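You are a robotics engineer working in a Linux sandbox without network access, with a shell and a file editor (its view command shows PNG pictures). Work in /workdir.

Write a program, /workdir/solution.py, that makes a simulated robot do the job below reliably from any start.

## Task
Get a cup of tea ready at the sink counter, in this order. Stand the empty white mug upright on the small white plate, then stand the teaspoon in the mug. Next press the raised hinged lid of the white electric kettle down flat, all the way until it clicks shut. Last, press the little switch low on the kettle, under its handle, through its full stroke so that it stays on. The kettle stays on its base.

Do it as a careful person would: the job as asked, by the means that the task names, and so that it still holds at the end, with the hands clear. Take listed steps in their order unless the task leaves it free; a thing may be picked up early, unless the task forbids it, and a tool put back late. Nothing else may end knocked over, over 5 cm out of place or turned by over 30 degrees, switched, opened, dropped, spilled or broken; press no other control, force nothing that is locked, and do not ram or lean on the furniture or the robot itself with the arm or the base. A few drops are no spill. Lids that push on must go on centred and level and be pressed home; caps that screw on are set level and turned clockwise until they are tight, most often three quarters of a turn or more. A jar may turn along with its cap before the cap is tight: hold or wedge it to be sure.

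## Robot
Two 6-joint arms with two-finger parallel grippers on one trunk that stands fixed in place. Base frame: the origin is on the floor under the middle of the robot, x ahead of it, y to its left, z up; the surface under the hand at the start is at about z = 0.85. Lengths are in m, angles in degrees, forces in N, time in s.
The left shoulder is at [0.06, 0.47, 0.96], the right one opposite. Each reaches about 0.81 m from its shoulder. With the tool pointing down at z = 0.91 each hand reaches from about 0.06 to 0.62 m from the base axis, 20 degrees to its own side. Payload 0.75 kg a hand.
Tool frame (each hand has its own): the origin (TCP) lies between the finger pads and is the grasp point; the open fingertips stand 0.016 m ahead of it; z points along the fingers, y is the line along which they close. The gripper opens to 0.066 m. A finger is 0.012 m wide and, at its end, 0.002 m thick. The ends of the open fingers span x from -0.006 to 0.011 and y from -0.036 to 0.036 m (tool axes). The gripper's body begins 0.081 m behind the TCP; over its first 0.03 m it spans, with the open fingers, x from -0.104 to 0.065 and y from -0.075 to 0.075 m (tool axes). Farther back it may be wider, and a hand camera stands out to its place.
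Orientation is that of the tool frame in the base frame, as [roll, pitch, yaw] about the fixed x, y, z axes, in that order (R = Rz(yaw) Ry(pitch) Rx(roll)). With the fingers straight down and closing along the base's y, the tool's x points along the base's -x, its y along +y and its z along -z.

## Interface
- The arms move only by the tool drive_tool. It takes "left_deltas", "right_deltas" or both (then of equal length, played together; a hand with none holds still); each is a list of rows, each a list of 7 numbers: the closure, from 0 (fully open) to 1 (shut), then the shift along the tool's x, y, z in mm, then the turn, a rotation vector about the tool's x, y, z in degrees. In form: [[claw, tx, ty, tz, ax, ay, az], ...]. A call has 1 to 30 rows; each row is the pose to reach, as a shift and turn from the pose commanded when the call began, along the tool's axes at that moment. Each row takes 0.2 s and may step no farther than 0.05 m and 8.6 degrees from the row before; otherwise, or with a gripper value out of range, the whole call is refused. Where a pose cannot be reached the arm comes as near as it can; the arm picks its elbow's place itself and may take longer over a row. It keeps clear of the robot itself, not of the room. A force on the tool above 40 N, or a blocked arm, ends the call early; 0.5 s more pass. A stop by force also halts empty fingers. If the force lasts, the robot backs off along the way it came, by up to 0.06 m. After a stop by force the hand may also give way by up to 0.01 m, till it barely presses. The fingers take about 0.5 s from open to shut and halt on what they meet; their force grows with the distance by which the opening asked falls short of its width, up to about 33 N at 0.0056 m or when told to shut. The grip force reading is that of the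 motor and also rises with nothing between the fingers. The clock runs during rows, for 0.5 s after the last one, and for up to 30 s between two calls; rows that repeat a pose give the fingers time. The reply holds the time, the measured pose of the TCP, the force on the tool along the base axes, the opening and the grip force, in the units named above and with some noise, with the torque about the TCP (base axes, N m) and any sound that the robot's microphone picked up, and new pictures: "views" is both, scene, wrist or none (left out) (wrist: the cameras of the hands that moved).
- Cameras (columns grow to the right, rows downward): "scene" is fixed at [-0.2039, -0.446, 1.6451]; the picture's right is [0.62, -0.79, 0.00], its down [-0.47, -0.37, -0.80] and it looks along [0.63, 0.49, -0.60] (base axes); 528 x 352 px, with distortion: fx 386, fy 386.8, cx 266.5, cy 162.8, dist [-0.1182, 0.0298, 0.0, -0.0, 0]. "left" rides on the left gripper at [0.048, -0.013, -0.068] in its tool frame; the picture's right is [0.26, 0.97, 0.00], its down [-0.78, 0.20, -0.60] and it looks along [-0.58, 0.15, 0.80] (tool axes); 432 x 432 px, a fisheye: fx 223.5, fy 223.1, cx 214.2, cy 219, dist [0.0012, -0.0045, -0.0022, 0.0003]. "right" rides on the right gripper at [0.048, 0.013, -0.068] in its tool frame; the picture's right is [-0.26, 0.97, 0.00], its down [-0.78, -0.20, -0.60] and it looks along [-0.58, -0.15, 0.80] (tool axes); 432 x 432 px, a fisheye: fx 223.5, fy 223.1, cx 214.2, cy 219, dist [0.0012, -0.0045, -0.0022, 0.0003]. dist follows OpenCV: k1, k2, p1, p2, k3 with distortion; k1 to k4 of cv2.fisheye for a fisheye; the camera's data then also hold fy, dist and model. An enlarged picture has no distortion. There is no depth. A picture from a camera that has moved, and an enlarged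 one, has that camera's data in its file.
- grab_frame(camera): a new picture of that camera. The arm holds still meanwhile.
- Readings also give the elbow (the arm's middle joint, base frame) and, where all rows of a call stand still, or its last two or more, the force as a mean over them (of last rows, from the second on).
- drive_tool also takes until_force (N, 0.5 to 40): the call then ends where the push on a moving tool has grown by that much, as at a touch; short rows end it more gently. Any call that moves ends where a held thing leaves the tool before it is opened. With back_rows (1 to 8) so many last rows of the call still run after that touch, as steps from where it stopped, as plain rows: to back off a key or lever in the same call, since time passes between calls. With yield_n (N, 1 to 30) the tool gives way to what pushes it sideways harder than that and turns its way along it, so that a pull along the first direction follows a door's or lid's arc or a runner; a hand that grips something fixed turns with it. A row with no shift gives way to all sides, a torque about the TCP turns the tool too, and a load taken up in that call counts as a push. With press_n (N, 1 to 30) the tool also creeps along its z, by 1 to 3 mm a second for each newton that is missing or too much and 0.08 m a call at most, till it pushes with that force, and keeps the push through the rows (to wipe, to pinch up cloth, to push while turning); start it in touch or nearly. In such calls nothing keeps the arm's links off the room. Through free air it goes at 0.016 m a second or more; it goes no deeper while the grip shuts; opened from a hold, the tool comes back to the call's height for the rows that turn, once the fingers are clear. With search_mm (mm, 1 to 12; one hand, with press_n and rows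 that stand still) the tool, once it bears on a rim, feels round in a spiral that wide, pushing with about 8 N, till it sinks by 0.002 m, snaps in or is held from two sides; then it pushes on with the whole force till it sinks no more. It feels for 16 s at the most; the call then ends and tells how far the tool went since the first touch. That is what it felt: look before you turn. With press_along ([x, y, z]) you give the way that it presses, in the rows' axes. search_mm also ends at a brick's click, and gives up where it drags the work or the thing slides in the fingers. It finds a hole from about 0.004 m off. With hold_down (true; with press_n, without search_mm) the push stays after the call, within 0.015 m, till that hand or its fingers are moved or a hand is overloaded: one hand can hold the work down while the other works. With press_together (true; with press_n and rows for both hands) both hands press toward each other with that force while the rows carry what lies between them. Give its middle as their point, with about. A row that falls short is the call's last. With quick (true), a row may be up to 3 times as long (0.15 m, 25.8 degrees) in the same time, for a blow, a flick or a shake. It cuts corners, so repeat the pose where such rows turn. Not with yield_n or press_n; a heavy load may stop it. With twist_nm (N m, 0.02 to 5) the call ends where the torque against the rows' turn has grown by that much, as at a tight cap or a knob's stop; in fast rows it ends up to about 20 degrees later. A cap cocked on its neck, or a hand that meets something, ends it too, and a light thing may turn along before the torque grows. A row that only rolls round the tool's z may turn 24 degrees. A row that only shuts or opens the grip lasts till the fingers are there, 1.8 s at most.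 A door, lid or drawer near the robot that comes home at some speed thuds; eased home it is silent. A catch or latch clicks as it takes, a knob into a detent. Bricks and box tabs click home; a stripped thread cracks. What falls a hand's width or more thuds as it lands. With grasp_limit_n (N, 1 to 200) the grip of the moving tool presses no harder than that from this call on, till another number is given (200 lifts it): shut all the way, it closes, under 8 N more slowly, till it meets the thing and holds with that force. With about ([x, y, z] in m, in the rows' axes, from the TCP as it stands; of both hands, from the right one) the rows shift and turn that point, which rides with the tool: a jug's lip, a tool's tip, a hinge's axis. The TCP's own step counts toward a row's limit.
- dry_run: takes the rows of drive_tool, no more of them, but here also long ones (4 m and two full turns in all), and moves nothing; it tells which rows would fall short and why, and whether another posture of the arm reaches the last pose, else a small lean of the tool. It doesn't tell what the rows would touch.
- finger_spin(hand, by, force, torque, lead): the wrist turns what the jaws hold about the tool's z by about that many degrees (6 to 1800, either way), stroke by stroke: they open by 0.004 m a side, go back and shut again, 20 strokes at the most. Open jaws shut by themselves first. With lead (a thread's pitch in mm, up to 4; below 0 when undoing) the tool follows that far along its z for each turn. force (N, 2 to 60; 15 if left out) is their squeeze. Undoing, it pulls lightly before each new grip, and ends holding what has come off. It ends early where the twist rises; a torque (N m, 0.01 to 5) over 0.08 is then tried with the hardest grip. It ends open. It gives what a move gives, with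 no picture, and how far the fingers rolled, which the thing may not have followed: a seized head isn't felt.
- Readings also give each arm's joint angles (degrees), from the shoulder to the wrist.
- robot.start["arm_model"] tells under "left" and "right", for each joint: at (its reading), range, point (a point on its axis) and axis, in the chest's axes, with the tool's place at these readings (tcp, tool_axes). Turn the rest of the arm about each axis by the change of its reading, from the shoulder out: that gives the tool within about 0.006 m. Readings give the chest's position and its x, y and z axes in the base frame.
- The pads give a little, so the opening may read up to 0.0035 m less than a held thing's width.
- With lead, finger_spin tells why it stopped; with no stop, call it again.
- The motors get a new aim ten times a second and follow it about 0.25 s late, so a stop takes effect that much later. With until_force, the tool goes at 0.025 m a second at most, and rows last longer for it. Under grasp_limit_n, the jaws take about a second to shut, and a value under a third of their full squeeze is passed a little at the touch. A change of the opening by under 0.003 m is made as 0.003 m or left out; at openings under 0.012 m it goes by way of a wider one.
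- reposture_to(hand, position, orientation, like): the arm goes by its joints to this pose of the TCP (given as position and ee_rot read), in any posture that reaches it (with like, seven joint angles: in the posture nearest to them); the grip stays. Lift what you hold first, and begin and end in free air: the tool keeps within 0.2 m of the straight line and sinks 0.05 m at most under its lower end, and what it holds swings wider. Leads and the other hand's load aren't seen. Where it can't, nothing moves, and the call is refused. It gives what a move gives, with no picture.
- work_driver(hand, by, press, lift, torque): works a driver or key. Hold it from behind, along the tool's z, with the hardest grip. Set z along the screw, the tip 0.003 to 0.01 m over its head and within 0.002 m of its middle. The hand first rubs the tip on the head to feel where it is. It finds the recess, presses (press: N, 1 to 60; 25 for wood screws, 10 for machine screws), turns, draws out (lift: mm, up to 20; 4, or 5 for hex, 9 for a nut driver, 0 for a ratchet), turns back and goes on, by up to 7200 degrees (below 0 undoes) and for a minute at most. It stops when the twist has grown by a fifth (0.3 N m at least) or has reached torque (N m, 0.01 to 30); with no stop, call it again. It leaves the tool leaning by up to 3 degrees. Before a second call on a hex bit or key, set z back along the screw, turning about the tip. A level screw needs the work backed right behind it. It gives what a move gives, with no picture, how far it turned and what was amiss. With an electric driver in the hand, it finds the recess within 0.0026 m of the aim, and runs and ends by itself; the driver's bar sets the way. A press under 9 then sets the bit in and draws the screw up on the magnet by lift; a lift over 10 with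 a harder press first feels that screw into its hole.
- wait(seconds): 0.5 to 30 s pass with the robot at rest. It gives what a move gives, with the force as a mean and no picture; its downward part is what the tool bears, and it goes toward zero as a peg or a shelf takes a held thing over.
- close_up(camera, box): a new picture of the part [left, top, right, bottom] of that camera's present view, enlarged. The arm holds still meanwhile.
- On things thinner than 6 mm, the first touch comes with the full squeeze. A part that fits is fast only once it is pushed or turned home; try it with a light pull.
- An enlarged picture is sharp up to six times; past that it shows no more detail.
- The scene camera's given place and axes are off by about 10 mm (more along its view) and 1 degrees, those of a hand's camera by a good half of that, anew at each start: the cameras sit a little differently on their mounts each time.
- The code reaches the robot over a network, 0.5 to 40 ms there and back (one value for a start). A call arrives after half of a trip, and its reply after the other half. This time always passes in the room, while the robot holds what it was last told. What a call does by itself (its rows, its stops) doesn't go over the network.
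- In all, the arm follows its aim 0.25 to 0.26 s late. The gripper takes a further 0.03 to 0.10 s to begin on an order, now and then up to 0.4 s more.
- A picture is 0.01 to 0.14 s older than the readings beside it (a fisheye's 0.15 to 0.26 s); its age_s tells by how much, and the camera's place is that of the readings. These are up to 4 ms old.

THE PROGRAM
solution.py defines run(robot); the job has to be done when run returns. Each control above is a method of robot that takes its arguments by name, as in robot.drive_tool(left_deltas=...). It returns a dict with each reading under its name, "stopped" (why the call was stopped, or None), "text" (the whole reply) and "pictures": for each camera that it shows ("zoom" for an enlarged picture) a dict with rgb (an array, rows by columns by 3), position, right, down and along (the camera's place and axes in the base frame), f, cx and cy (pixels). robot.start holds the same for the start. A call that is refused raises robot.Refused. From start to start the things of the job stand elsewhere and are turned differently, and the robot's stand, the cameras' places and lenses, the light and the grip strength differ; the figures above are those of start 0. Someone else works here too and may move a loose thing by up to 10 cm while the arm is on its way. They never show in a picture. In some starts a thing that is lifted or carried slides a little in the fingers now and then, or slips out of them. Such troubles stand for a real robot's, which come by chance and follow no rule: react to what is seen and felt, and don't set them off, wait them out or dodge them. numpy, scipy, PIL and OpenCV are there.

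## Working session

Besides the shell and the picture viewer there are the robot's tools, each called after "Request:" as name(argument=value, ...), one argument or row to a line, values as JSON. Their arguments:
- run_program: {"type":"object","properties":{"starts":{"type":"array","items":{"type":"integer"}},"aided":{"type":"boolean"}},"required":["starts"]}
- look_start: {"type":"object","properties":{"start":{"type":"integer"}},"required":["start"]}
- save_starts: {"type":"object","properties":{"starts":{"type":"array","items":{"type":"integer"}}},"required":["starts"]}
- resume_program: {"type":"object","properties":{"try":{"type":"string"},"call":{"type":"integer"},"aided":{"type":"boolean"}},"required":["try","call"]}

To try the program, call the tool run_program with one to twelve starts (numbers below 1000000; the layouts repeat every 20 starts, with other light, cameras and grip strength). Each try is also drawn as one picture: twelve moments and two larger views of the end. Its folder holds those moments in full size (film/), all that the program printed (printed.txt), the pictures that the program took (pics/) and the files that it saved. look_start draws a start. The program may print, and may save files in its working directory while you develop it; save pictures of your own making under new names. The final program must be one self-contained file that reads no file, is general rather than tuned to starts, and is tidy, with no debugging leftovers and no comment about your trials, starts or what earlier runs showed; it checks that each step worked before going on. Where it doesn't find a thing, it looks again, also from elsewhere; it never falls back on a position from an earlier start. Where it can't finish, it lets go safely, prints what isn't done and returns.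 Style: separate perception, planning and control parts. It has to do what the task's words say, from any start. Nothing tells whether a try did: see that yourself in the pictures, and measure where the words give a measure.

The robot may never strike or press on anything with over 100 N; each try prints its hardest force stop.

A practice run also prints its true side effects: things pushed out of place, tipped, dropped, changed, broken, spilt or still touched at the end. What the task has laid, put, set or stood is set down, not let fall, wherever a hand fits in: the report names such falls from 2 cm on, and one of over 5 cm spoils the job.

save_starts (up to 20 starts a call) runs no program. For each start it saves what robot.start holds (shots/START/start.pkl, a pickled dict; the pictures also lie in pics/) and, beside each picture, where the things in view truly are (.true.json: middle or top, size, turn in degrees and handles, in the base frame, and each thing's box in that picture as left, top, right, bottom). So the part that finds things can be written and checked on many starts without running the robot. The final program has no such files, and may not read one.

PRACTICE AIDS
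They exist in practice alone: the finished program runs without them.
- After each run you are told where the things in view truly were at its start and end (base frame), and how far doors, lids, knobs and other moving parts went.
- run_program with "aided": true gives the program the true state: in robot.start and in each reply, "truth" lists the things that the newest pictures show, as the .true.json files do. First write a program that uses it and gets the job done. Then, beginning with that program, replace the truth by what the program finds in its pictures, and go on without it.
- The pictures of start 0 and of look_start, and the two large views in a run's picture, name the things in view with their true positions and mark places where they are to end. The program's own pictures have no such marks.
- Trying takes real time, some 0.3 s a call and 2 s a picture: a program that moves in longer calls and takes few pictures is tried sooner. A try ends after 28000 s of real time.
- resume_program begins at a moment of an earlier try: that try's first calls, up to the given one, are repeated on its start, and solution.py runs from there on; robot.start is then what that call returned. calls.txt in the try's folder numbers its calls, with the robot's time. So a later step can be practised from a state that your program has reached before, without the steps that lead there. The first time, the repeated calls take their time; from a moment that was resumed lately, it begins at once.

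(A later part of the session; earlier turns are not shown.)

```bash
cd /workdir && cat dev/lib.py dev/t62.py dev/t63.py dev/t64.py dev/t66.py dev/t67.py; ls dev/sp | wc -l; ls dev
```

```text
import glob, sys, json, pickle, time
sys.path.insert(0,'/workdir/dev')
for f in sorted(glob.glob('/workdir/src/*.py')):
    exec(compile(open(f).read(), f, 'exec'))
from logs import *
from mont import mont
np.set_printoptions(precision=3, suppress=True, linewidth=170)
def read_pose(r,h): return Pose(np.array(r[h+'_position']), Rotation.from_euler('xyz', r[h+'_ee_rot'], degrees=True).as_matrix())
def bgr(a): return np.clip(a,0,255).astype(np.uint8)[...,::-1].copy()
def truth(start): return {t['name']:t for t in start['truth']}
def draw(im, uv, col=(0,255,0), s=1, r=0):
    for u in np.reshape(uv,(-1,2)):
        if np.isfinite(u).all() and np.abs(u).max()<1e4: cv2.circle(im,(int(round((u[0]+.5)*s-.5)),int(round((u[1]+.5)*s-.5))),r,col,-1)
    return im
def big(view, s=2): return cv2.resize(bgr(view.rgb),None,fx=s,fy=s,interpolation=cv2.INTER_CUBIC)
def levelled(run):
    import os
    s,log=load(run); f=f'/workdir/runs/{run}/lev.pkl'
    tiles=[View.of(p) for r,p in pics(log,'tile')]; given=tiles[0].pose
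    hv=[(tag,list(r['pictures'])[0],View.of(list(r['pictures'].values())[0])) for tag,r in log if tag in('fing','kv','mv')]
    if os.path.exists(f): p,R,H=pickle.load(open(f,'rb')); pose=Pose(p,R); H=[Pose(*x) for x in H]
    else:
        use=[View.of(s['pictures']['right']),hv[0][2],hv[7][2]]; pose=given
        for it in range(2):
            M=CounterMap([t.at(pose) for t in tiles]); pose=level_scene(pose,given,[M.locate(v) for v in use],[v.pose for v in use])
        M=CounterMap([t.at(pose) for t in tiles]); H=[M.locate(v).view.pose for _,_,v in hv]
        pickle.dump((pose.p,pose.R,[(x.p,x.R) for x in H]),open(f,'wb'))
    return s,log,pose,[t.at(pose) for t in tiles],[(a,b,v.at(x)) for (a,b,v),x in zip(hv,H)]
RUNS3=('003_start0','003_start6','003_start11','003_start13')
def rec(run):
    return pickle.load(open(f'/workdir/runs/{run}/rec.pkl','rb'))
def rec_views(run):
    """(call number, camera, View placed as the program had it, opening)"""
    s,log,keeps=rec(run); scene=None; out=[]
    sc=[k for k in keeps if k[0]=='scene']
    scene=Pose(*sc[-1][2][0]) if sc else None
    mounts={k[2][0]:Pose(*k[2][1]) for k in keeps if k[0]=='mount'}
    hv={k[1]:k[2] for k in keeps if k[0]=='view'}
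    for i,(name,kw,r) in enumerate(log,1):
        for cam,p in (r.get('pictures') or {}).items():
            v=View.of(p); cam=kw.get('camera',cam)
            if cam=='scene': out.append((i,cam,v.at(scene) if scene else v,None))
            elif i in hv: out.append((i,cam,replace(v.at(Pose(*hv[i][1])),hidden=finger_mask(v,mounts[cam],hv[i][2]) if cam in mounts else None),hv[i][2]))
            else: out.append((i,cam,v,r.get(cam+'_gripper_width')))
    return out
def kept(run,name): return [(k[1],k[2]) for k in rec(run)[2] if k[0]==name]
def spoons():
    return [(r,k,[View(v[0].astype(np.float32),Pose(v[1],v[2]),v[3],v[4],v[5],v[6],None if v[7] is None else v[7].astype(np.float32)) for v in vs],Pose(*P)) for r,k,vs,P in pickle.load(open('/workdir/dev/spoons.pkl','rb'))]
def unpack(v): return View(v[0].astype(np.float32),Pose(v[1],v[2]),v[3],v[4],v[5],v[6],None if v[7] is None else v[7].astype(np.float32))
def spoon_cases(pat='*'):
    for f in sorted(glob.glob(f'/workdir/dev/sp/{pat}.pkl')):
        old,L=pickle.load(open(f,'rb')); old=[unpack(v) for v in old]
        for c,k,V,P,pl in L: yield f.split('/')[-1][:-4],c,k,[unpack(v) for v in V],Pose(*P),pl,old
# data set of lying spoons: (run, call, kind, views, true pose, plate, old tiles)
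exec(open('/workdir/dev/t14.py').read().split("if __name__")[0])
import re,os
def pack(v): return (v.rgb.astype(np.uint8),v.pose.p,v.pose.R,v.focal,v.centre,v.model,v.dist,None if v.hidden is None else v.hidden.astype(np.uint8))
os.makedirs('/workdir/dev/sp',exist_ok=True)
for f in sorted(glob.glob('/workdir/runs/0[1-9]*/notes.txt')):
    run=f.split('/')[-2]
    if os.path.exists(f'/workdir/dev/sp/{run}.pkl') or run<'010': continue
    n=int(run.split('start')[1]); mug,plate,K,true=layout(n%20); R=rec_views(run); vs={i:(c,v) for i,c,v,o in R}; s,log,keeps=rec(run)
    zooms=[i for i,(nm,kw,r) in enumerate(log,1) if nm=='close_up']
    trip=[i for i in zooms if i+1 in zooms and i+2 in zooms and log[i-1][1]['box']!=log[i][1]['box']]
    def tiles_before(c):
        i=max(t for t in trip if t+2<=c and (t-1 not in trip)); return [vs[k][1] for k in (i,i+1,i+2)]
    old=[vs[k][1] for k in (trip[0],trip[0]+1,trip[0]+2)]; out=[(trip[0],'first',old,true,plate)]; valid=True
    for l in open(f):
        c=int(l[1:].split(']')[0])
        m=re.search(r'rim plate (\[.*?\])',l)
        if m: plate=np.array(eval(m.group(1)))/1000
        m=re.search(r'TRUTH teaspoon (\[.*?\]) (\S+) (\S+)',l)
        if m:
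            ce=np.array(eval(m.group(1))); yaw=float(m.group(2)); true=resting_spoon(ce+0.0445*level(yaw),yaw,plate); valid=ce[2]<0.89
            if valid and level_distance(true.p,out[-1][3].p)>0.004: out.append((c,'moved',tiles_before(c),true,plate)); seen=0
        if '] press' in l and float(l.split()[2])<20: valid=False
        if valid and re.search(r'\] +sight',l) and c in vs:
            v=vs[c][1]; d=np.linalg.norm(v.pose.p-true.p)
            if v.shows(v.project(true.p)) and d<0.36 and v.pose.p[2]>0.955 and sum(o[1] in('near','far') and o[3] is true for o in out)<5: out.append((c,'near' if d<0.19 else 'far',[v],true,plate))
    pickle.dump(([pack(v) for v in old],[(c,k,[pack(v) for v in V],(P.p,P.R),pl) for c,k,V,P,pl in out]),open(f'/workdir/dev/sp/{run}.pkl','wb')); print(run,' '.join(o[1][0] for o in out))
exec(open('/workdir/dev/lib.py').read())
G=Grid((0.19,-0.54),(0.66,0.25),0.00125); rows=[]
for run,c,k,V,P,pl,old in spoon_cases(sys.argv[1]):
    t,best=best_match(V,[P.slid(0,0,s) for s in range(-6,7)],0.0075); false=[]; rank=None
    if k!='near':
      for n,place in enumerate(find_gleams(V,G,10)):
        if level_distance(place,bowl_of(P))<0.02:
            rank=n if rank is None else rank; continue
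        _,rough=best_match(V,lying_spoons(V[0],place,range(0,360,4),pl),0.015)
        s,Q=best_match(V,lying_spoons(V[0],bowl_of(rough),heading_of(rough.R[:,0])+np.arange(-3,4),pl),0.0025)
        if not is_near(Q,best,.015,10): false.append((s,Q))
    s,Q=max(false,key=lambda m:m[0],default=(0,P))
    print(run[1:].replace('_start','/'),c,k,'%.2f'%t,rank,'| %.2f'%s,(1000*Q.p[:2]).round().astype(int) if s>1.3 else '',flush=True)
# strips of true and false matches
exec(open('/workdir/dev/lib.py').read())
G=Grid((0.19,-0.56),(0.66,0.40),0.00125); out=[]
BIG=Grid((-0.096,-0.0325),(0.096,0.033),0.00125)
def strip(V,P):
    V=[v for v in V if v.shows(v.project(P.p),-100)] or V
    pts=BIG.points(); pts[...,2]=np.interp(pts[...,0],*SPOON_HEIGHTS); c,s=rectify(V,P.apply(pts)); return c.astype(np.float16),s
for run,c,k,V,P,pl,old in spoon_cases(sys.argv[1]):
    t,best=best_match(V,[P.slid(0,0,s) for s in range(-6,7)],0.0075); out.append((run,c,k,1,t,best.p,best.R,pl,*strip(V,best)))
    if k!='near' or c%3==0:
      for n,place in enumerate(find_gleams(V,G,14)):
        if level_distance(place,bowl_of(P))<0.02: continue
        _,rough=best_match(V,lying_spoons(V[0],place,range(0,360,4),pl),0.015)
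        s,Q=best_match(V,lying_spoons(V[0],bowl_of(rough),heading_of(rough.R[:,0])+np.arange(-3,4),pl),0.0025)
        if not is_near(Q,best,.015,10): out.append((run,c,k,0,s,Q.p,Q.R,pl,*strip(V,Q)))
pickle.dump(out,open(sys.argv[2],'wb'))
exec(open('/workdir/dev/lib.py').read())
from scipy.optimize import minimize
D=sum((pickle.load(open(f,'rb')) for f in sorted(glob.glob('/workdir/dev/strips*.pkl'))),[])
BIG=Grid((-0.096,-0.0325),(0.096,0.033),0.00125)
x,y,_=np.moveaxis(BIG.points(),-1,0); middle,long,short=SPOON_OVAL
beside=np.abs(y)-np.interp(x,*SPOON_HANDLE); along=(x>-0.061)&(x<0.024); oval=np.hypot((x-middle)/long,y/short)
margin=along&(np.abs(beside-0.007)<0.0045); flanks=along*np.exp(-(beside/0.001)**2)
body=((beside<0)&(x>-.0625)&(x<.03))|(oval<1); dist=ndimage.distance_transform_edt(~body)*.00125
Z={"handle":along&(beside<-0.001),"left":margin&(y>0),"right":margin&(y<0),"left_edge":flanks*(y>0),"right_edge":flanks*(y<0),"past":(x<-0.066)&(x>-.086)&(beside<0.002),"bowl":oval<0.8,"brim":np.exp(-((oval-1)/0.08)**2),
 'halo':(dist>.004)&(dist<.012),'bhalo':(dist>.004)&(dist<.012)&(x>.025),'end':np.exp(-((x+.0625)/.0015)**2)*(beside<-.001)}
for i in range(4):
    a=np.arctan2(y/short,(x-middle)/long); Z['q%d'%i]=Z['brim']*(np.floor(a/(np.pi/2))%4==i)
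Z={k:v/v.sum() for k,v in Z.items()}; tw=2*np.arctan2(y/short**2,(x-middle)/long**2)
def feats(d):
    c=blur(np.log(d[8].astype(np.float32)+15),.6); shown=cv2.erode(d[9].astype(np.uint8),np.ones((5,5)))
    m=lambda im,z: float((shown*im*Z[z]).sum())
    xx,yy,xy=slope_products(c); L,S=(p/(xx+yy+.025**2) for p in (yy-xx,2*xy))
    i,l,r=(m(np.minimum(np.sqrt(xx),.06),z)+.003 for z in('handle','left','right'))
    rad=S*np.sin(tw)-L*np.cos(tw); sh=steel_shading(c)
    co=blur(c,2.5); tint=np.stack([co[...,0]-co[...,2],co[...,1]-(co[...,0]+co[...,2])/2],-1); ok=shown>0
    if ok.sum()<10: ok[:]=True
    dt=np.linalg.norm(tint-np.median(tint[ok],axis=0),axis=-1); g=blur(sh[0]/5,1.5); dg=g-np.median(g[ok])
    X,Y,XY=(blur(p,2.5) for p in (xx,yy,xy)); coh=np.hypot(X-Y,2*XY)/(X+Y+.02**2)
    return dict(edge=min(m(L,'left_edge'),m(L,'right_edge')),past=max(m(L,'past'),0),smooth=max(1-i/min(l,r),0),brim=m(rad,'brim'),
      sw1=min(swirl(blur(sh[0],1.),lambda p:m(p,'bowl')),.4),sw2=min(swirl(blur(sh[1],1.),lambda p:m(p,'bowl')),.4),
      tint=m(np.minimum(dt,.15),'halo')/.15,btint=m(np.minimum(dt,.15),'bhalo')/.15,dark=m(np.clip(-dg-.2,0,.5),'halo')/.5,bdark=m(np.clip(-dg-.2,0,.5),'bhalo')/.5,dev=m(np.minimum(abs(dg),.5),'halo')/.5,
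      coh=m(coh,'halo'),bcoh=m(coh,'bhalo'),Lm=(m(L,'left')+m(L,'right'))/2,end=-m(L,'end'),qmin=min(m(rad,'q%d'%i) for i in range(4)),
      hs=m(np.minimum(np.sqrt(xx),.06),'handle')/.06,bs=m(np.minimum(np.sqrt(xx+yy),.15),'bowl')/.15,vis=m(1.,'halo'))
Fs=[feats(d) for d in D]; names=list(Fs[0]); X=np.array([[f[k] for k in names] for f in Fs]); Y=np.array([d[3] for d in D]); kind=np.array([d[2] for d in D]); old=np.array([d[4] for d in D])
good=(Y==1)&(X[:,-1]>.7)&(old>1.41); use=good|(Y==0)
def report(s,label):
    out=label+': '
    for k in ('first','moved','far','near'): out+='%s %s | '%(k,np.sort(s[good&(kind==k)])[:4].round(2))
    print(out,'false',np.sort(s[Y==0])[::-1][[0,1,2,4,8,20]].round(2),'median true %.2f'%np.median(s[good]))
def fit(keys,lam=.02):
    A=X[use][:,[names.index(k) for k in keys]]; t=2*Y[use]-1
    f=lambda w: np.logaddexp(0,-t*(A@w[1:]+w[0])).sum()+lam*(w[1:]**2).sum()
    w=minimize(f,np.zeros(len(keys)+1),method='L-BFGS-B'); return w.fun,w.x
if __name__=='__main__':
  report(old,'old')
  for k in names: print(k,np.percentile(X[good,names.index(k)],[2,10,50,90,98]).round(2),np.percentile(X[(Y==0)&(old>1.3),names.index(k)],[2,10,50,90,98]).round(2))
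  keys=[]
  for it in range(9):
    c,k=min((fit(keys+[k])[0],k) for k in names[:-1] if k not in keys); keys.append(k); w=fit(keys)[1]; sc=np.abs(w[1:]).max()
    print('%.1f'%c,dict(zip(keys,(w[1:]/sc).round(2).tolist())),'thr %.2f'%(-w[0]/sc))
    if it in(4,6,8): report(X[:,[names.index(k) for k in keys]]@w[1:]/sc,'')
exec(open('/workdir/dev/t66.py').read().split("if __name__")[0])
def sc(**w): return sum(v*X[:,names.index(k)] for k,v in w.items())
base=dict(edge=1,end=.4,smooth=.6,brim=1.5,sw1=.8,sw2=.8)
for extra in (dict(),dict(bcoh=-1),dict(coh=-1),dict(coh=-1.5),dict(coh=-1,tint=-.6),dict(bcoh=-1,Lm=-.5),dict(bcoh=-1,Lm=-.5,tint=-.6),dict(coh=-1,btint=-.5),dict(coh=-1,tint=-.6,past=-.5)):
    report(sc(**base,**extra),str(extra))
s=sc(**base,coh=-1,tint=-.6)
T=[i for i in np.argsort(s) if good[i]][:22]; F=[]
for i in np.argsort(-s):
    if not Y[i] and not any(D[e][0][4:]==D[i][0][4:] and np.linalg.norm(D[e][5]-D[i][5])<.02 for e in F): F.append(i)
    if len(F)==22: break
ims=[]
for i in T+F:
    d=D[i]; im=cv2.resize(bgr(d[8].astype(np.float32)*d[9][...,None]),None,fx=1.5,fy=1.5,interpolation=cv2.INTER_CUBIC); cv2.putText(im,'%.2f%s'%(s[i],d[2][:2]),(1,11),0,.42,(0,255,0) if d[3] else (0,0,255),1); ims.append(im)
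cv2.imwrite('/workdir/view/a.png',np.vstack([np.hstack(ims[i:i+22]) for i in range(0,44,22)]))
35
K.pkl
aid.py
base.py
drop.py
e1.py
e2.py
e3.py
e4.py
e4b.py
ed.py
kettles.pkl
kviews.pkl
lib.py
lint.py
logs.py
mk.sh
mont.py
mounts.pkl
pv.py
rec.py
slips.py
sp
spd.py
spoons.pkl
strips1.pkl
strips2.pkl
t1.py
t10.py
t11.py
t12.py
t13.py
t14.py
t15.py
t16.py
t17.py
t18.py
t19.py
t2.py
t20.py
t21.py
t22.py
t23.py
t24.py
t25.py
t26.py
t27.py
t28.py
t29.py
t3.py
t30.py
t31.py
t32.py
t33.py
t34.py
t35.py
t4.py
t40.py
t41.py
t42.py
t43.py
t44.py
t45.py
t46.py
t47.py
t48.py
t49.py
t5.py
t50.py
t51.py
t52.py
t53.py
t6.py
t60.py
t61.py
t62.py
t63.py
t64.py
t65.py
t66.py
t67.py
t7.py
t8.py
t9.py
trace.py
```

```bash
cd /workdir && cat src/m_kin.py src/n_room.py src/o_plans.py
```

```text
# ======================================================================================
# Planning: the arm's kinematics
# ======================================================================================

SHOULDER = {"left": np.array([0.06, 0.47, 0.96]), "right": np.array([0.06, -0.47, 0.96])}
UPPER_ARM = np.array([0.06, 0.0, 0.30])
FOREARM, WRIST_TO_TCP = 0.30, 0.20
JOINT_LOW = np.array([-170.0, -100.0, 28.0, -168.0, 15.0, -170.0])
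JOINT_HIGH = np.array([170.0, 66.0, 170.0, 168.0, 122.0, 170.0])
HOME = np.array([0.0, -19.0, 90.0, 0.0, 108.0, 0.0])
OUTWARD = {"left": 1, "right": -1}


def euler(order, angles):
    return Rotation.from_euler(order, angles, degrees=True).as_matrix()


def arm_frames(side, q):
    """The elbow, the wrist and the tool's pose at joint angles q."""
    elbow = SHOULDER[side] + euler("ZY", q[:2]) @ UPPER_ARM
    forearm = euler("ZY", [q[0], q[1] + q[2]])
    wrist = elbow + FOREARM * forearm[:, 2]
    axes = forearm @ euler("ZYZ", q[3:])
    return elbow, wrist, Pose(wrist + WRIST_TO_TCP * axes[:, 2], axes)


def tool_pose(side, q):
    return arm_frames(side, q)[2]


def joints_for(side, pose):
    """Joint angles for a pose of the tool; the elbow is straight if that is too far."""
    wrist = pose.p - WRIST_TO_TCP * pose.R[:, 2] - SHOULDER[side]
    upper = np.linalg.norm(UPPER_ARM)
    crank = np.arctan2(UPPER_ARM[0], UPPER_ARM[2])
    bend = np.arccos(np.clip((wrist @ wrist - upper**2 - FOREARM**2) / (2 * upper * FOREARM), -1, 1))
    lean = (np.arctan2(np.hypot(wrist[0], wrist[1]), wrist[2])
            - np.arctan2(FOREARM * np.sin(bend), upper + FOREARM * np.cos(bend)))
    q = [heading_of(wrist), np.degrees(lean - crank), np.degrees(bend + crank)]
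    m = euler("ZY", [q[0], q[1] + q[2]]).T @ pose.R
    return np.r_[q, np.degrees([np.arctan2(m[1, 2], m[0, 2]), np.arccos(np.clip(m[2, 2], -1, 1)),
                                np.arctan2(m[2, 1], -m[2, 0])])]


def joint_room(q):
    """Degrees left to the nearest limit of a joint."""
    return float(np.minimum(q - JOINT_LOW, JOINT_HIGH - q).min())


def tilted(heading, tilt, roll=0.0):
    """Tool axes whose fingers point down, swung by tilt towards heading; unrolled, the
    hand's camera is on the side that faces away from the heading."""
    return euler("ZYZ", [heading, 180.0 - tilt, roll])


def tip_pose(tip, axes):
    """The tool's pose that has the middle of the fingertips at tip."""
    return Pose(tip - axes @ FINGERTIP, axes)


# ======================================================================================
# Planning: keeping clear of things
# ======================================================================================


@dataclass(frozen=True)
class Block:
    """An upright obstacle: a box, widened by radius. The fingers may meet a touched one."""
    middle: tuple
    top: float
    radius: float = 0.0
    half: tuple = (0.0, 0.0)
    bottom: float = 0.0
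    touched: bool = False

    def distance(self, points):
        off = np.abs(points[:, :2] - np.asarray(self.middle)[:2]) - self.half
        beside = (np.linalg.norm(np.maximum(off, 0), axis=1) + np.minimum(off.max(axis=1), 0)
                  - self.radius)
        above = np.maximum(points[:, 2] - self.top, self.bottom - points[:, 2])
        return (np.hypot(np.maximum(beside, 0), np.maximum(above, 0))
                + np.minimum(np.maximum(beside, above), 0))


COUNTER = Block((0.6, 0.0), COUNTER_Z, half=(0.38, 2.0), touched=True)
WALL = Block((1.195, 0.0), 3.0, half=(0.5, 2.0))
WINDOW_FRAME = Block((1.155, 0.0), 3.0, half=(0.5, 2.0), bottom=1.12)
TAP = Block((0.7, 0.5), 1.22, half=(0.2, 0.12), bottom=0.98)

HAND_BALLS = np.array([[0, -0.055, -0.098, 0.028], [0, 0, -0.098, 0.030], [0, 0.055, -0.098, 0.028],
                       [0.048, 0, -0.082, 0.024], [-0.085, 0, -0.108, 0.034],
                       [-0.045, 0, -0.135, 0.026], [0, 0, -0.145, 0.040], [0, 0, -0.195, 0.045]])
FINGER_BALLS = np.array([[0.0057, 0.001, 0.011, 0.005], [0.004, 0.006, -0.008, 0.011],
                         [0.002, 0.014, -0.034, 0.019], [0.0, 0.016, -0.060, 0.026]])


def room_blocks(jug_flank):
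    """The room, with the jug and all to the right of it as one block."""
    flank = -0.48 if jug_flank is None else jug_flank + 0.015
    return [COUNTER, WALL, WINDOW_FRAME, TAP, Block((0.65, flank - 1.0), 1.01, half=(0.32, 1.0))]


def kettle_blocks(kettle, lid=LID_OPEN, touched=False):
    blocks = [Block(kettle.p, COUNTER_Z + 0.12, KETTLE_BASE_RADIUS - 0.004),
              Block(kettle.p, COUNTER_Z + 0.22, 0.070),
              Block(kettle.apply([0.105, 0, 0]), COUNTER_Z + 0.205, 0.026),
              Block(kettle.apply([-0.075, 0, 0]), COUNTER_Z + 0.225, 0.016, bottom=COUNTER_Z + 0.17),
              Block(kettle.apply([-0.012, 0, 0]), COUNTER_Z + 0.243, 0.014)]
    if lid > 15:
        blocks.append(Block(kettle.apply([0.05, 0, 0]), COUNTER_Z + 0.312, 0.052,
                            bottom=COUNTER_Z + 0.21))
    return [replace(block, touched=touched) for block in blocks]


def mug_blocks(mug, touched=False):
    top = mug.rim[2]
    if mug.handle is None:
        handle = Block(mug.rim, top - 0.006, 0.078, touched=touched)
    else:
        handle = Block(mug.rim + 0.06 * level(mug.handle), top - 0.006, 0.018, touched=touched)
    return [Block(mug.rim, top, MUG_RADIUS + 0.002, touched=touched), handle]


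def standing_spoon_block(mug):
    return Block(mug.rim, mug.rim[2] + 0.045, MUG_RADIUS + 0.022)


def plate_block(plate, touched=False):
    return Block(plate, plate[2] + PLATE_HEIGHT, PLATE_RADIUS, touched=touched)


def spoon_balls(spoon):
    return np.column_stack([spoon.apply([[x, 0, 0.003] for x in (-0.05, -0.015, 0.02, 0.046)]),
                            [0.016, 0.016, 0.016, 0.018]])


def spoon_blocks(spoon):
    return [Block(ball[:2], ball[2] + 0.012, ball[3]) for ball in spoon_balls(spoon)]


def clearance(side, q, blocks, opening=0.035, load=()):
    """The least gap between the blocks and the arm at joint angles q, with a load of balls."""
    elbow, wrist, tool = arm_frames(side, q)
    fingers = FINGER_BALLS + [0, opening / 2, 0, 0]
    balls = np.vstack([fingers, fingers * [1, -1, 1, 1], HAND_BALLS, *load])
    middles = np.vstack([tool.apply(balls[:, :3]), np.linspace(wrist, elbow, 7)[1:]])
    radii = np.r_[balls[:, 3], np.full(6, 0.04)]
    return min((block.distance(middles) - radii)[2 * len(fingers) * block.touched:].min()
               for block in blocks)


def merit(side, pose, blocks):
    """How well the arm can take this pose: under 0 it cannot, 1 is with ease."""
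    q = joints_for(side, pose)
    room = joint_room(q) / 15
    if room < 0:
        return room
    return min(room, (clearance(side, q, blocks) - 0.004) / 0.025, 1.0)


def path_merit(side, poses, blocks):
    """The merit of a path's worst pose; under 0 if the arm would have to flip on it."""
    steps = np.abs(np.diff([joints_for(side, pose) for pose in poses], axis=0))
    return -1.0 if steps.max() > 45 else min(merit(side, pose, blocks) for pose in poses)


def route_clearance(side, route, blocks, *hand):
    return min(clearance(side, q, blocks, *hand) for a, b in zip(route, route[1:])
               for q in np.linspace(a, b, max(14, int(np.abs(b - a).max() / 8))))


def plan_route(side, start, goal, blocks, *hand):
    """Joint angles to swing through from start to goal, the goal included, or None."""
    def lifted(q, shift):
        pose = tool_pose(side, q)
        back = unit((SHOULDER[side] - pose.p) * [1, 1, 0])
        moved = joints_for(side, pose.shifted(shift[0] * back + shift[1] * UP))
        return moved if np.abs(moved - q).max() < 90 and joint_room(moved) > -5 else q

    def gap(route):
        return route_clearance(side, [start] + route, blocks, *hand)

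    wanted = min(0.03, 0.9 * clearance(side, start, blocks, *hand),
                 0.9 * clearance(side, goal, blocks, *hand))
    routes = [[goal]]
    for shift in ((0.04, 0.03), (0.05, 0.09), (0.12, 0.06), (0.12, 0.15)):
        first, last = lifted(start, shift), lifted(goal, shift)
        routes += [[last, goal], [first, goal], [first, last, goal]]
    routes.append([first, np.r_[first[0], HOME[1:]], np.r_[last[0], HOME[1:]], last, goal])
    for route in routes:
        if gap(route) >= wanted - 0.001:
            return route
    best = max(routes, key=gap)
    return best if gap(best) > min(0.008, wanted - 0.005) else None


# ======================================================================================
# Planning: the moves
# ======================================================================================

PINCH_OPENING, PINCH_DEPTH = 0.034, 0.020
CARRY_HEIGHT = 0.034
SPOON_GRIP = 0.103


def bearing(side, place):
    """The heading from a shoulder to a place."""
    return heading_of(place - SHOULDER[side])


def pinch(tilt, flank, roll):
    """The tool's pose on the mug's wall, from the middle of its rim, heading along x."""
    ahead = 0.5 * PINCH_DEPTH * np.tan(np.radians(tilt)) + 0.002
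    return tip_pose(np.array([ahead, flank * (MUG_RADIUS - 0.003), -PINCH_DEPTH]),
                    tilted(0, tilt, roll))


def holding(grip, mug, heading, above=0.0):
    """The tool's pose that holds the mug, or is this far up its axis from there."""
    return mug.frame(MUG_RIM.height + above, heading) @ grip


def carried_over(place):
    """The place of the mug's foot while it is carried over a place."""
    return np.r_[place[:2], COUNTER_Z + CARRY_HEIGHT]


def at_carry_height(pose, held):
    """The tool's pose, raised or lowered so that the mug's lowest point is at carry height.

    held is the pose of the mug's rim in the tool."""
    lowest = (pose @ held).apply(Outline.circle(MUG_RADIUS, -MUG_RIM.height).points)[:, 2].min()
    return pose.shifted((COUNTER_Z + CARRY_HEIGHT - lowest) * UP)


def upright_over(axes, held, foot):
    """The tool's pose, near these axes, that holds the mug upright with its foot at foot."""
    off = np.cross(axes @ held.R[:, 2], UP)
    axes = turn(np.degrees(off)) @ axes
    return Pose(foot - axes @ held.apply(-MUG_RIM.height * UP), axes)


def pinch_is_free(grip, heading, mug):
    """Whether the outer finger stays clear of the mug's handle."""
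    if mug.handle is None:
        return True
    finger = heading_of(grip.apply([0, 0, -0.01])) + heading
    return abs(wrap(mug.handle - finger)) > 55


def plan_carry(side, grip, start, end, blocks):
    """The merit and the poses of a way to carry the mug from one (place, heading) to another."""
    (a, first), (b, last) = start, end
    best = (-np.inf, None)
    for detour in (0.0, 0.04, 0.08, 0.13):
        share = np.linspace(0, 1, 13)[:, None]
        feet = [carried_over(place)
                for place in a + share * (b - a) + np.sin(np.pi * share) * [-detour, 0, 0]]
        poses = [holding(grip, Mug(foot), first + s * wrap(last - first))
                 for foot, s in zip(feet, share[:, 0])]
        gaps = [min(block.distance(foot + [0.008 * UP, MUG_HEIGHT * UP]).min() for block in blocks
                    if block.top > COUNTER_Z + 0.05) - 0.078 for foot in feet]
        room = 1 + (min(gaps) - min(gaps[0], gaps[-1], 0.025)) / 0.02
        value = min(path_merit(side, poses, blocks), room) - 2 * detour
        best = max(best, (value, poses), key=lambda option: option[0])
    return best


@dataclass(frozen=True)
class MugMove:
    side: str
    grip: Pose
    pick_heading: float
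    place_heading: float
    target: np.ndarray
    merit: float


def hold_options(side, grip, mug, blocks):
    """(merit, heading) of the ways to hold the mug where it stands, the best first."""
    options = []
    for swing in range(-70, 71, 10):
        heading = bearing(side, mug.foot) + swing
        pose = holding(grip, mug, heading)
        value = min(merit(side, pose.shifted(lift * UP), blocks) for lift in (0.0, 0.07))
        options.append((value - abs(swing) / 400, heading))
    return sorted((option for option in options if option[0] > 0), reverse=True)


def plan_mug_move(side, mug, target, blocks):
    """The best way for this arm to move the mug so that it stands at target, or None."""
    candidates = []
    for tilt, flank, roll in product((10, 18, 24, 30, 36), (1, -1), (180, 0)):
        grip = pinch(tilt, flank, roll)
        places = hold_options(side, grip, Mug(target), blocks)
        picks = hold_options(side, grip, mug, blocks) if places else []
        picks = [option for option in picks if pinch_is_free(grip, option[1], mug)]
        cost = abs(tilt - 15) / 45 + 0.3 * (roll == 0)
        candidates += [(min(a, b) - cost, cost, grip, first, last)
                       for (a, first), (b, last) in product(picks[:4], places[:4])]
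    best = None
    for value, cost, grip, first, last in sorted(candidates, key=lambda c: -c[0])[:40]:
        if best is not None and best.merit >= value - 0.1:
            break
        carry, _ = plan_carry(side, grip, (mug.foot, first), (target, last), blocks)
        if carry > 0 and (best is None or min(value, carry - cost) > best.merit):
            best = MugMove(side, grip, first, last, target, min(value, carry - cost))
    return best


def free_spots(blocks, radius):
    """Places on the counter where a thing this wide has room."""
    places = Grid((0.36, -0.325), (0.56, 0.20), 0.025).points().reshape(-1, 3)
    gap = np.min([block.distance(places + 0.005 * UP) for block in blocks if block is not COUNTER],
                 axis=0)
    return places[gap > radius]


def plan_mug_onto_plate(mug, plate, blocks):
    """The move onto the plate or, if that is awkward, to a spot that both arms reach well."""
    moves = [plan_mug_move(side, mug, plate + PLATE_FLOOR * UP, blocks) for side in SHOULDER]
    best = max(filter(None, moves), key=lambda move: move.merit, default=None)
    if best is not None and best.merit > 0.5:
        return best
    side = min(SHOULDER, key=lambda name: level_distance(SHOULDER[name], mug.foot))
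    spots = free_spots(blocks, 0.075)
    farther = np.max([level_distance(spots, shoulder) for shoulder in SHOULDER.values()], axis=0)
    for spot in spots[np.argsort(farther)[:6]]:
        if level_distance(spot, mug.foot) < 0.05:
            break
        move = plan_mug_move(side, mug, spot, blocks)
        if move is not None and (best is None or move.merit > best.merit + 0.15):
            return move
    return best


def spoon_in_hand(pick):
    """The spoon's pose in the tool once it is pinched at this pose, in line with the fingers."""
    heading = heading_of(np.cross(pick.R[:, 1], UP))
    middle = pick.apply(FINGERTIP) + (SPOON_GRIP - SPOON_LENGTH / 2) * level(heading)
    return pick.inverse() @ Pose(middle, turn(heading * UP))


def spoon_path(axes, held, mug):
    """Poses that lower the held spoon from over the mug until its bowl meets the floor."""
    end = axes @ held.apply([SPOON_LENGTH / 2, 0, 0.004])
    lean = -axes @ held.R[:, 0] * [1, 1, 0]
    places = [mug.rim + 0.022 * UP + 0.005 * lean, mug.rim - 0.015 * UP - 0.010 * lean,
              mug.foot + MUG_FLOOR * UP - 0.045 * lean]
    return [Pose(place - end, axes) for place in places]


def spoon_lookout(axes, mug):
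    """A pose from which the hand with the spoon sees the mug, on its way to these axes."""
    heading = heading_of(axes[:, 2])
    return Pose(mug.rim + 0.05 * UP - 0.07 * level(heading), tilted(heading, 30, 180))


def plan_spoon_axes(side, held, mug, blocks, roll):
    """(merit, axes) of the best way to stand the held spoon in the mug, or None.

    roll is the angle of the arm's last joint at the outset."""
    upright = angle_between(held.R[:, 0], UP)
    options = []
    for swing, lean in product(range(-70, 71, 10), (22, 28)):
        axes = tilted(bearing(side, mug.foot) + swing, max(upright - lean, 0), 180)
        path = spoon_path(axes, held, mug)
        value = min(path_merit(side, path, blocks), merit(side, spoon_lookout(axes, mug), blocks))
        if value > 0:
            winding = abs(joints_for(side, path[0])[5] - roll)
            options.append((min(value, 0.8) - abs(abs(swing) - 40) / 300 - winding / 1500
                            - (lean - 22) / 60, axes))
    return max(options, key=lambda option: option[0], default=None)


def plan_mug_look(mug, blocks):
    """The arm and the pose that have a hand's camera straight above the mug, or None."""
    options = []
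    for side, swing, tilt in product(SHOULDER, range(-40, 41, 20), (0, 15, 30)):
        axes = tilted(bearing(side, mug.foot) + swing, tilt, 180)
        pose = Pose(mug.rim + 0.17 * UP - axes @ HAND_CAMERA, axes)
        value = merit(side, pose, blocks)
        if value > 0:
            options.append((value - abs(swing) / 400 - abs(tilt - 15) / 100, side, pose))
    return max(options, key=lambda option: option[0])[1:] if options else None


@dataclass(frozen=True)
class SpoonMove:
    """A pinch of the spoon, and the tool's pose that lays it aside if it is not to go on."""
    side: str
    pick: Pose
    aside: Pose = None


def spoon_picks(spoon, grips, swings, pitches, blocks):
    """(side, pose) of the ways to pinch the spoon this far from its tip, the best first.

    The shutting fingers swing the spoon into line if they stand askew to it."""
    picks = []
    for side, grip, swing, pitch in product(SHOULDER, grips, swings, pitches):
        tip = spoon.apply([SPOON_LENGTH / 2 - grip, 0, 0])
        pose = tip_pose(tip, tilted(heading_of(spoon.R[:, 0]) + swing, pitch))
        value = min(merit(side, pose.shifted(lift * UP), blocks) for lift in (0.0, 0.07))
        if value > 0:
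            skew = abs(wrap(2 * swing)) / 2
            picks.append((min(value, 0.8) - skew / 70 - abs(pitch) / 40, side, pose))
    return [pick[1:] for pick in sorted(picks, key=lambda pick: -pick[0])]


def plan_spoon_into_mug(spoon, mug, blocks, blocks_at_mug):
    """The best pinch near the handle's end from which the spoon can go on into the mug, or None."""
    picks = spoon_picks(spoon, [SPOON_GRIP], range(-40, 41, 8), (0, 8, 16, 24, -8, -16), blocks)
    for side, pick in picks[:30]:
        if plan_spoon_axes(side, spoon_in_hand(pick), mug, blocks_at_mug, 0.0):
            return SpoonMove(side, pick)
    return None


def plan_spoon_aside(spoon, blocks):
    """The best pinch anywhere on the handle that lays the spoon on a free spot, or None."""
    spots = free_spots(blocks, 0.085)
    spots = spots[np.argsort(level_distance(spots, spoon.p))[:12]]
    picks = spoon_picks(spoon, (0.07, 0.085, 0.055, 0.10, 0.115), (0, -15, 15, 180, 165, 195),
                        (0, 15, -15, 30, -30), blocks)
    for (side, pick), spot in product(picks[:12], spots):
        aside = Pose(spot, turn(heading_of(spoon.R[:, 0]) * UP)) @ spoon.inverse() @ pick
        if path_merit(side, [pick.shifted(0.04 * UP), aside], blocks) > 0:
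            return SpoonMove(side, pick, aside)
    return None


@dataclass(frozen=True)
class Push:
    """A push with the shut fingers from one flank of the kettle."""
    side: str
    flank: int
    heading: float
    tilt: float


def lid_push_pose(push, kettle, angle, above=0.0):
    tip = lid_frame(kettle, angle).apply([-0.077, push.flank * 0.027, 0.007 + above])
    return tip_pose(tip, tilted(push.heading, push.tilt + angle / 8))


def switch_push_pose(push, kettle, above, back=0.0):
    """The pose with the fingers' lower corner this far above the switch, drawn back by back."""
    tip = kettle.apply([0.112, push.flank * 0.004, 0.0465 + above])
    return tip_pose(tip + back * (0.6 * UP - level(push.heading)), tilted(push.heading, push.tilt))


def plan_push(kettle, poses_of, tilts, blocks):
    """The best push whose poses, given by poses_of, an arm can take, or None."""
    options = []
    for side, flank, slant, tilt in product(SHOULDER, (1, -1), (25, 35, 45, 55, 65, 75), tilts):
        push = Push(side, flank, heading_of(-kettle.R[:, 0]) + flank * slant, tilt)
        value = path_merit(side, poses_of(push), blocks)
        if value > 0:
            options.append((value - abs(slant - 48) / 100 - abs(tilt - tilts[0]) / 60, push))
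    return max(options, key=lambda option: option[0])[1] if options else None


def plan_lid_push(kettle, blocks):
    def poses_of(push):
        return [lid_push_pose(push, kettle, LID_OPEN, 0.04)] + [
            lid_push_pose(push, kettle, angle) for angle in (80, 60, 40, 20, -5)]
    return plan_push(kettle, poses_of, (48, 56, 40), blocks)


def plan_switch_push(kettle, blocks):
    def poses_of(push):
        return [switch_push_pose(push, kettle, *where)
                for where in ((0.006, 0.08), (0.006, 0.0), (-0.012, 0.0))]
    return plan_push(kettle, poses_of, (52, 60), blocks)
```

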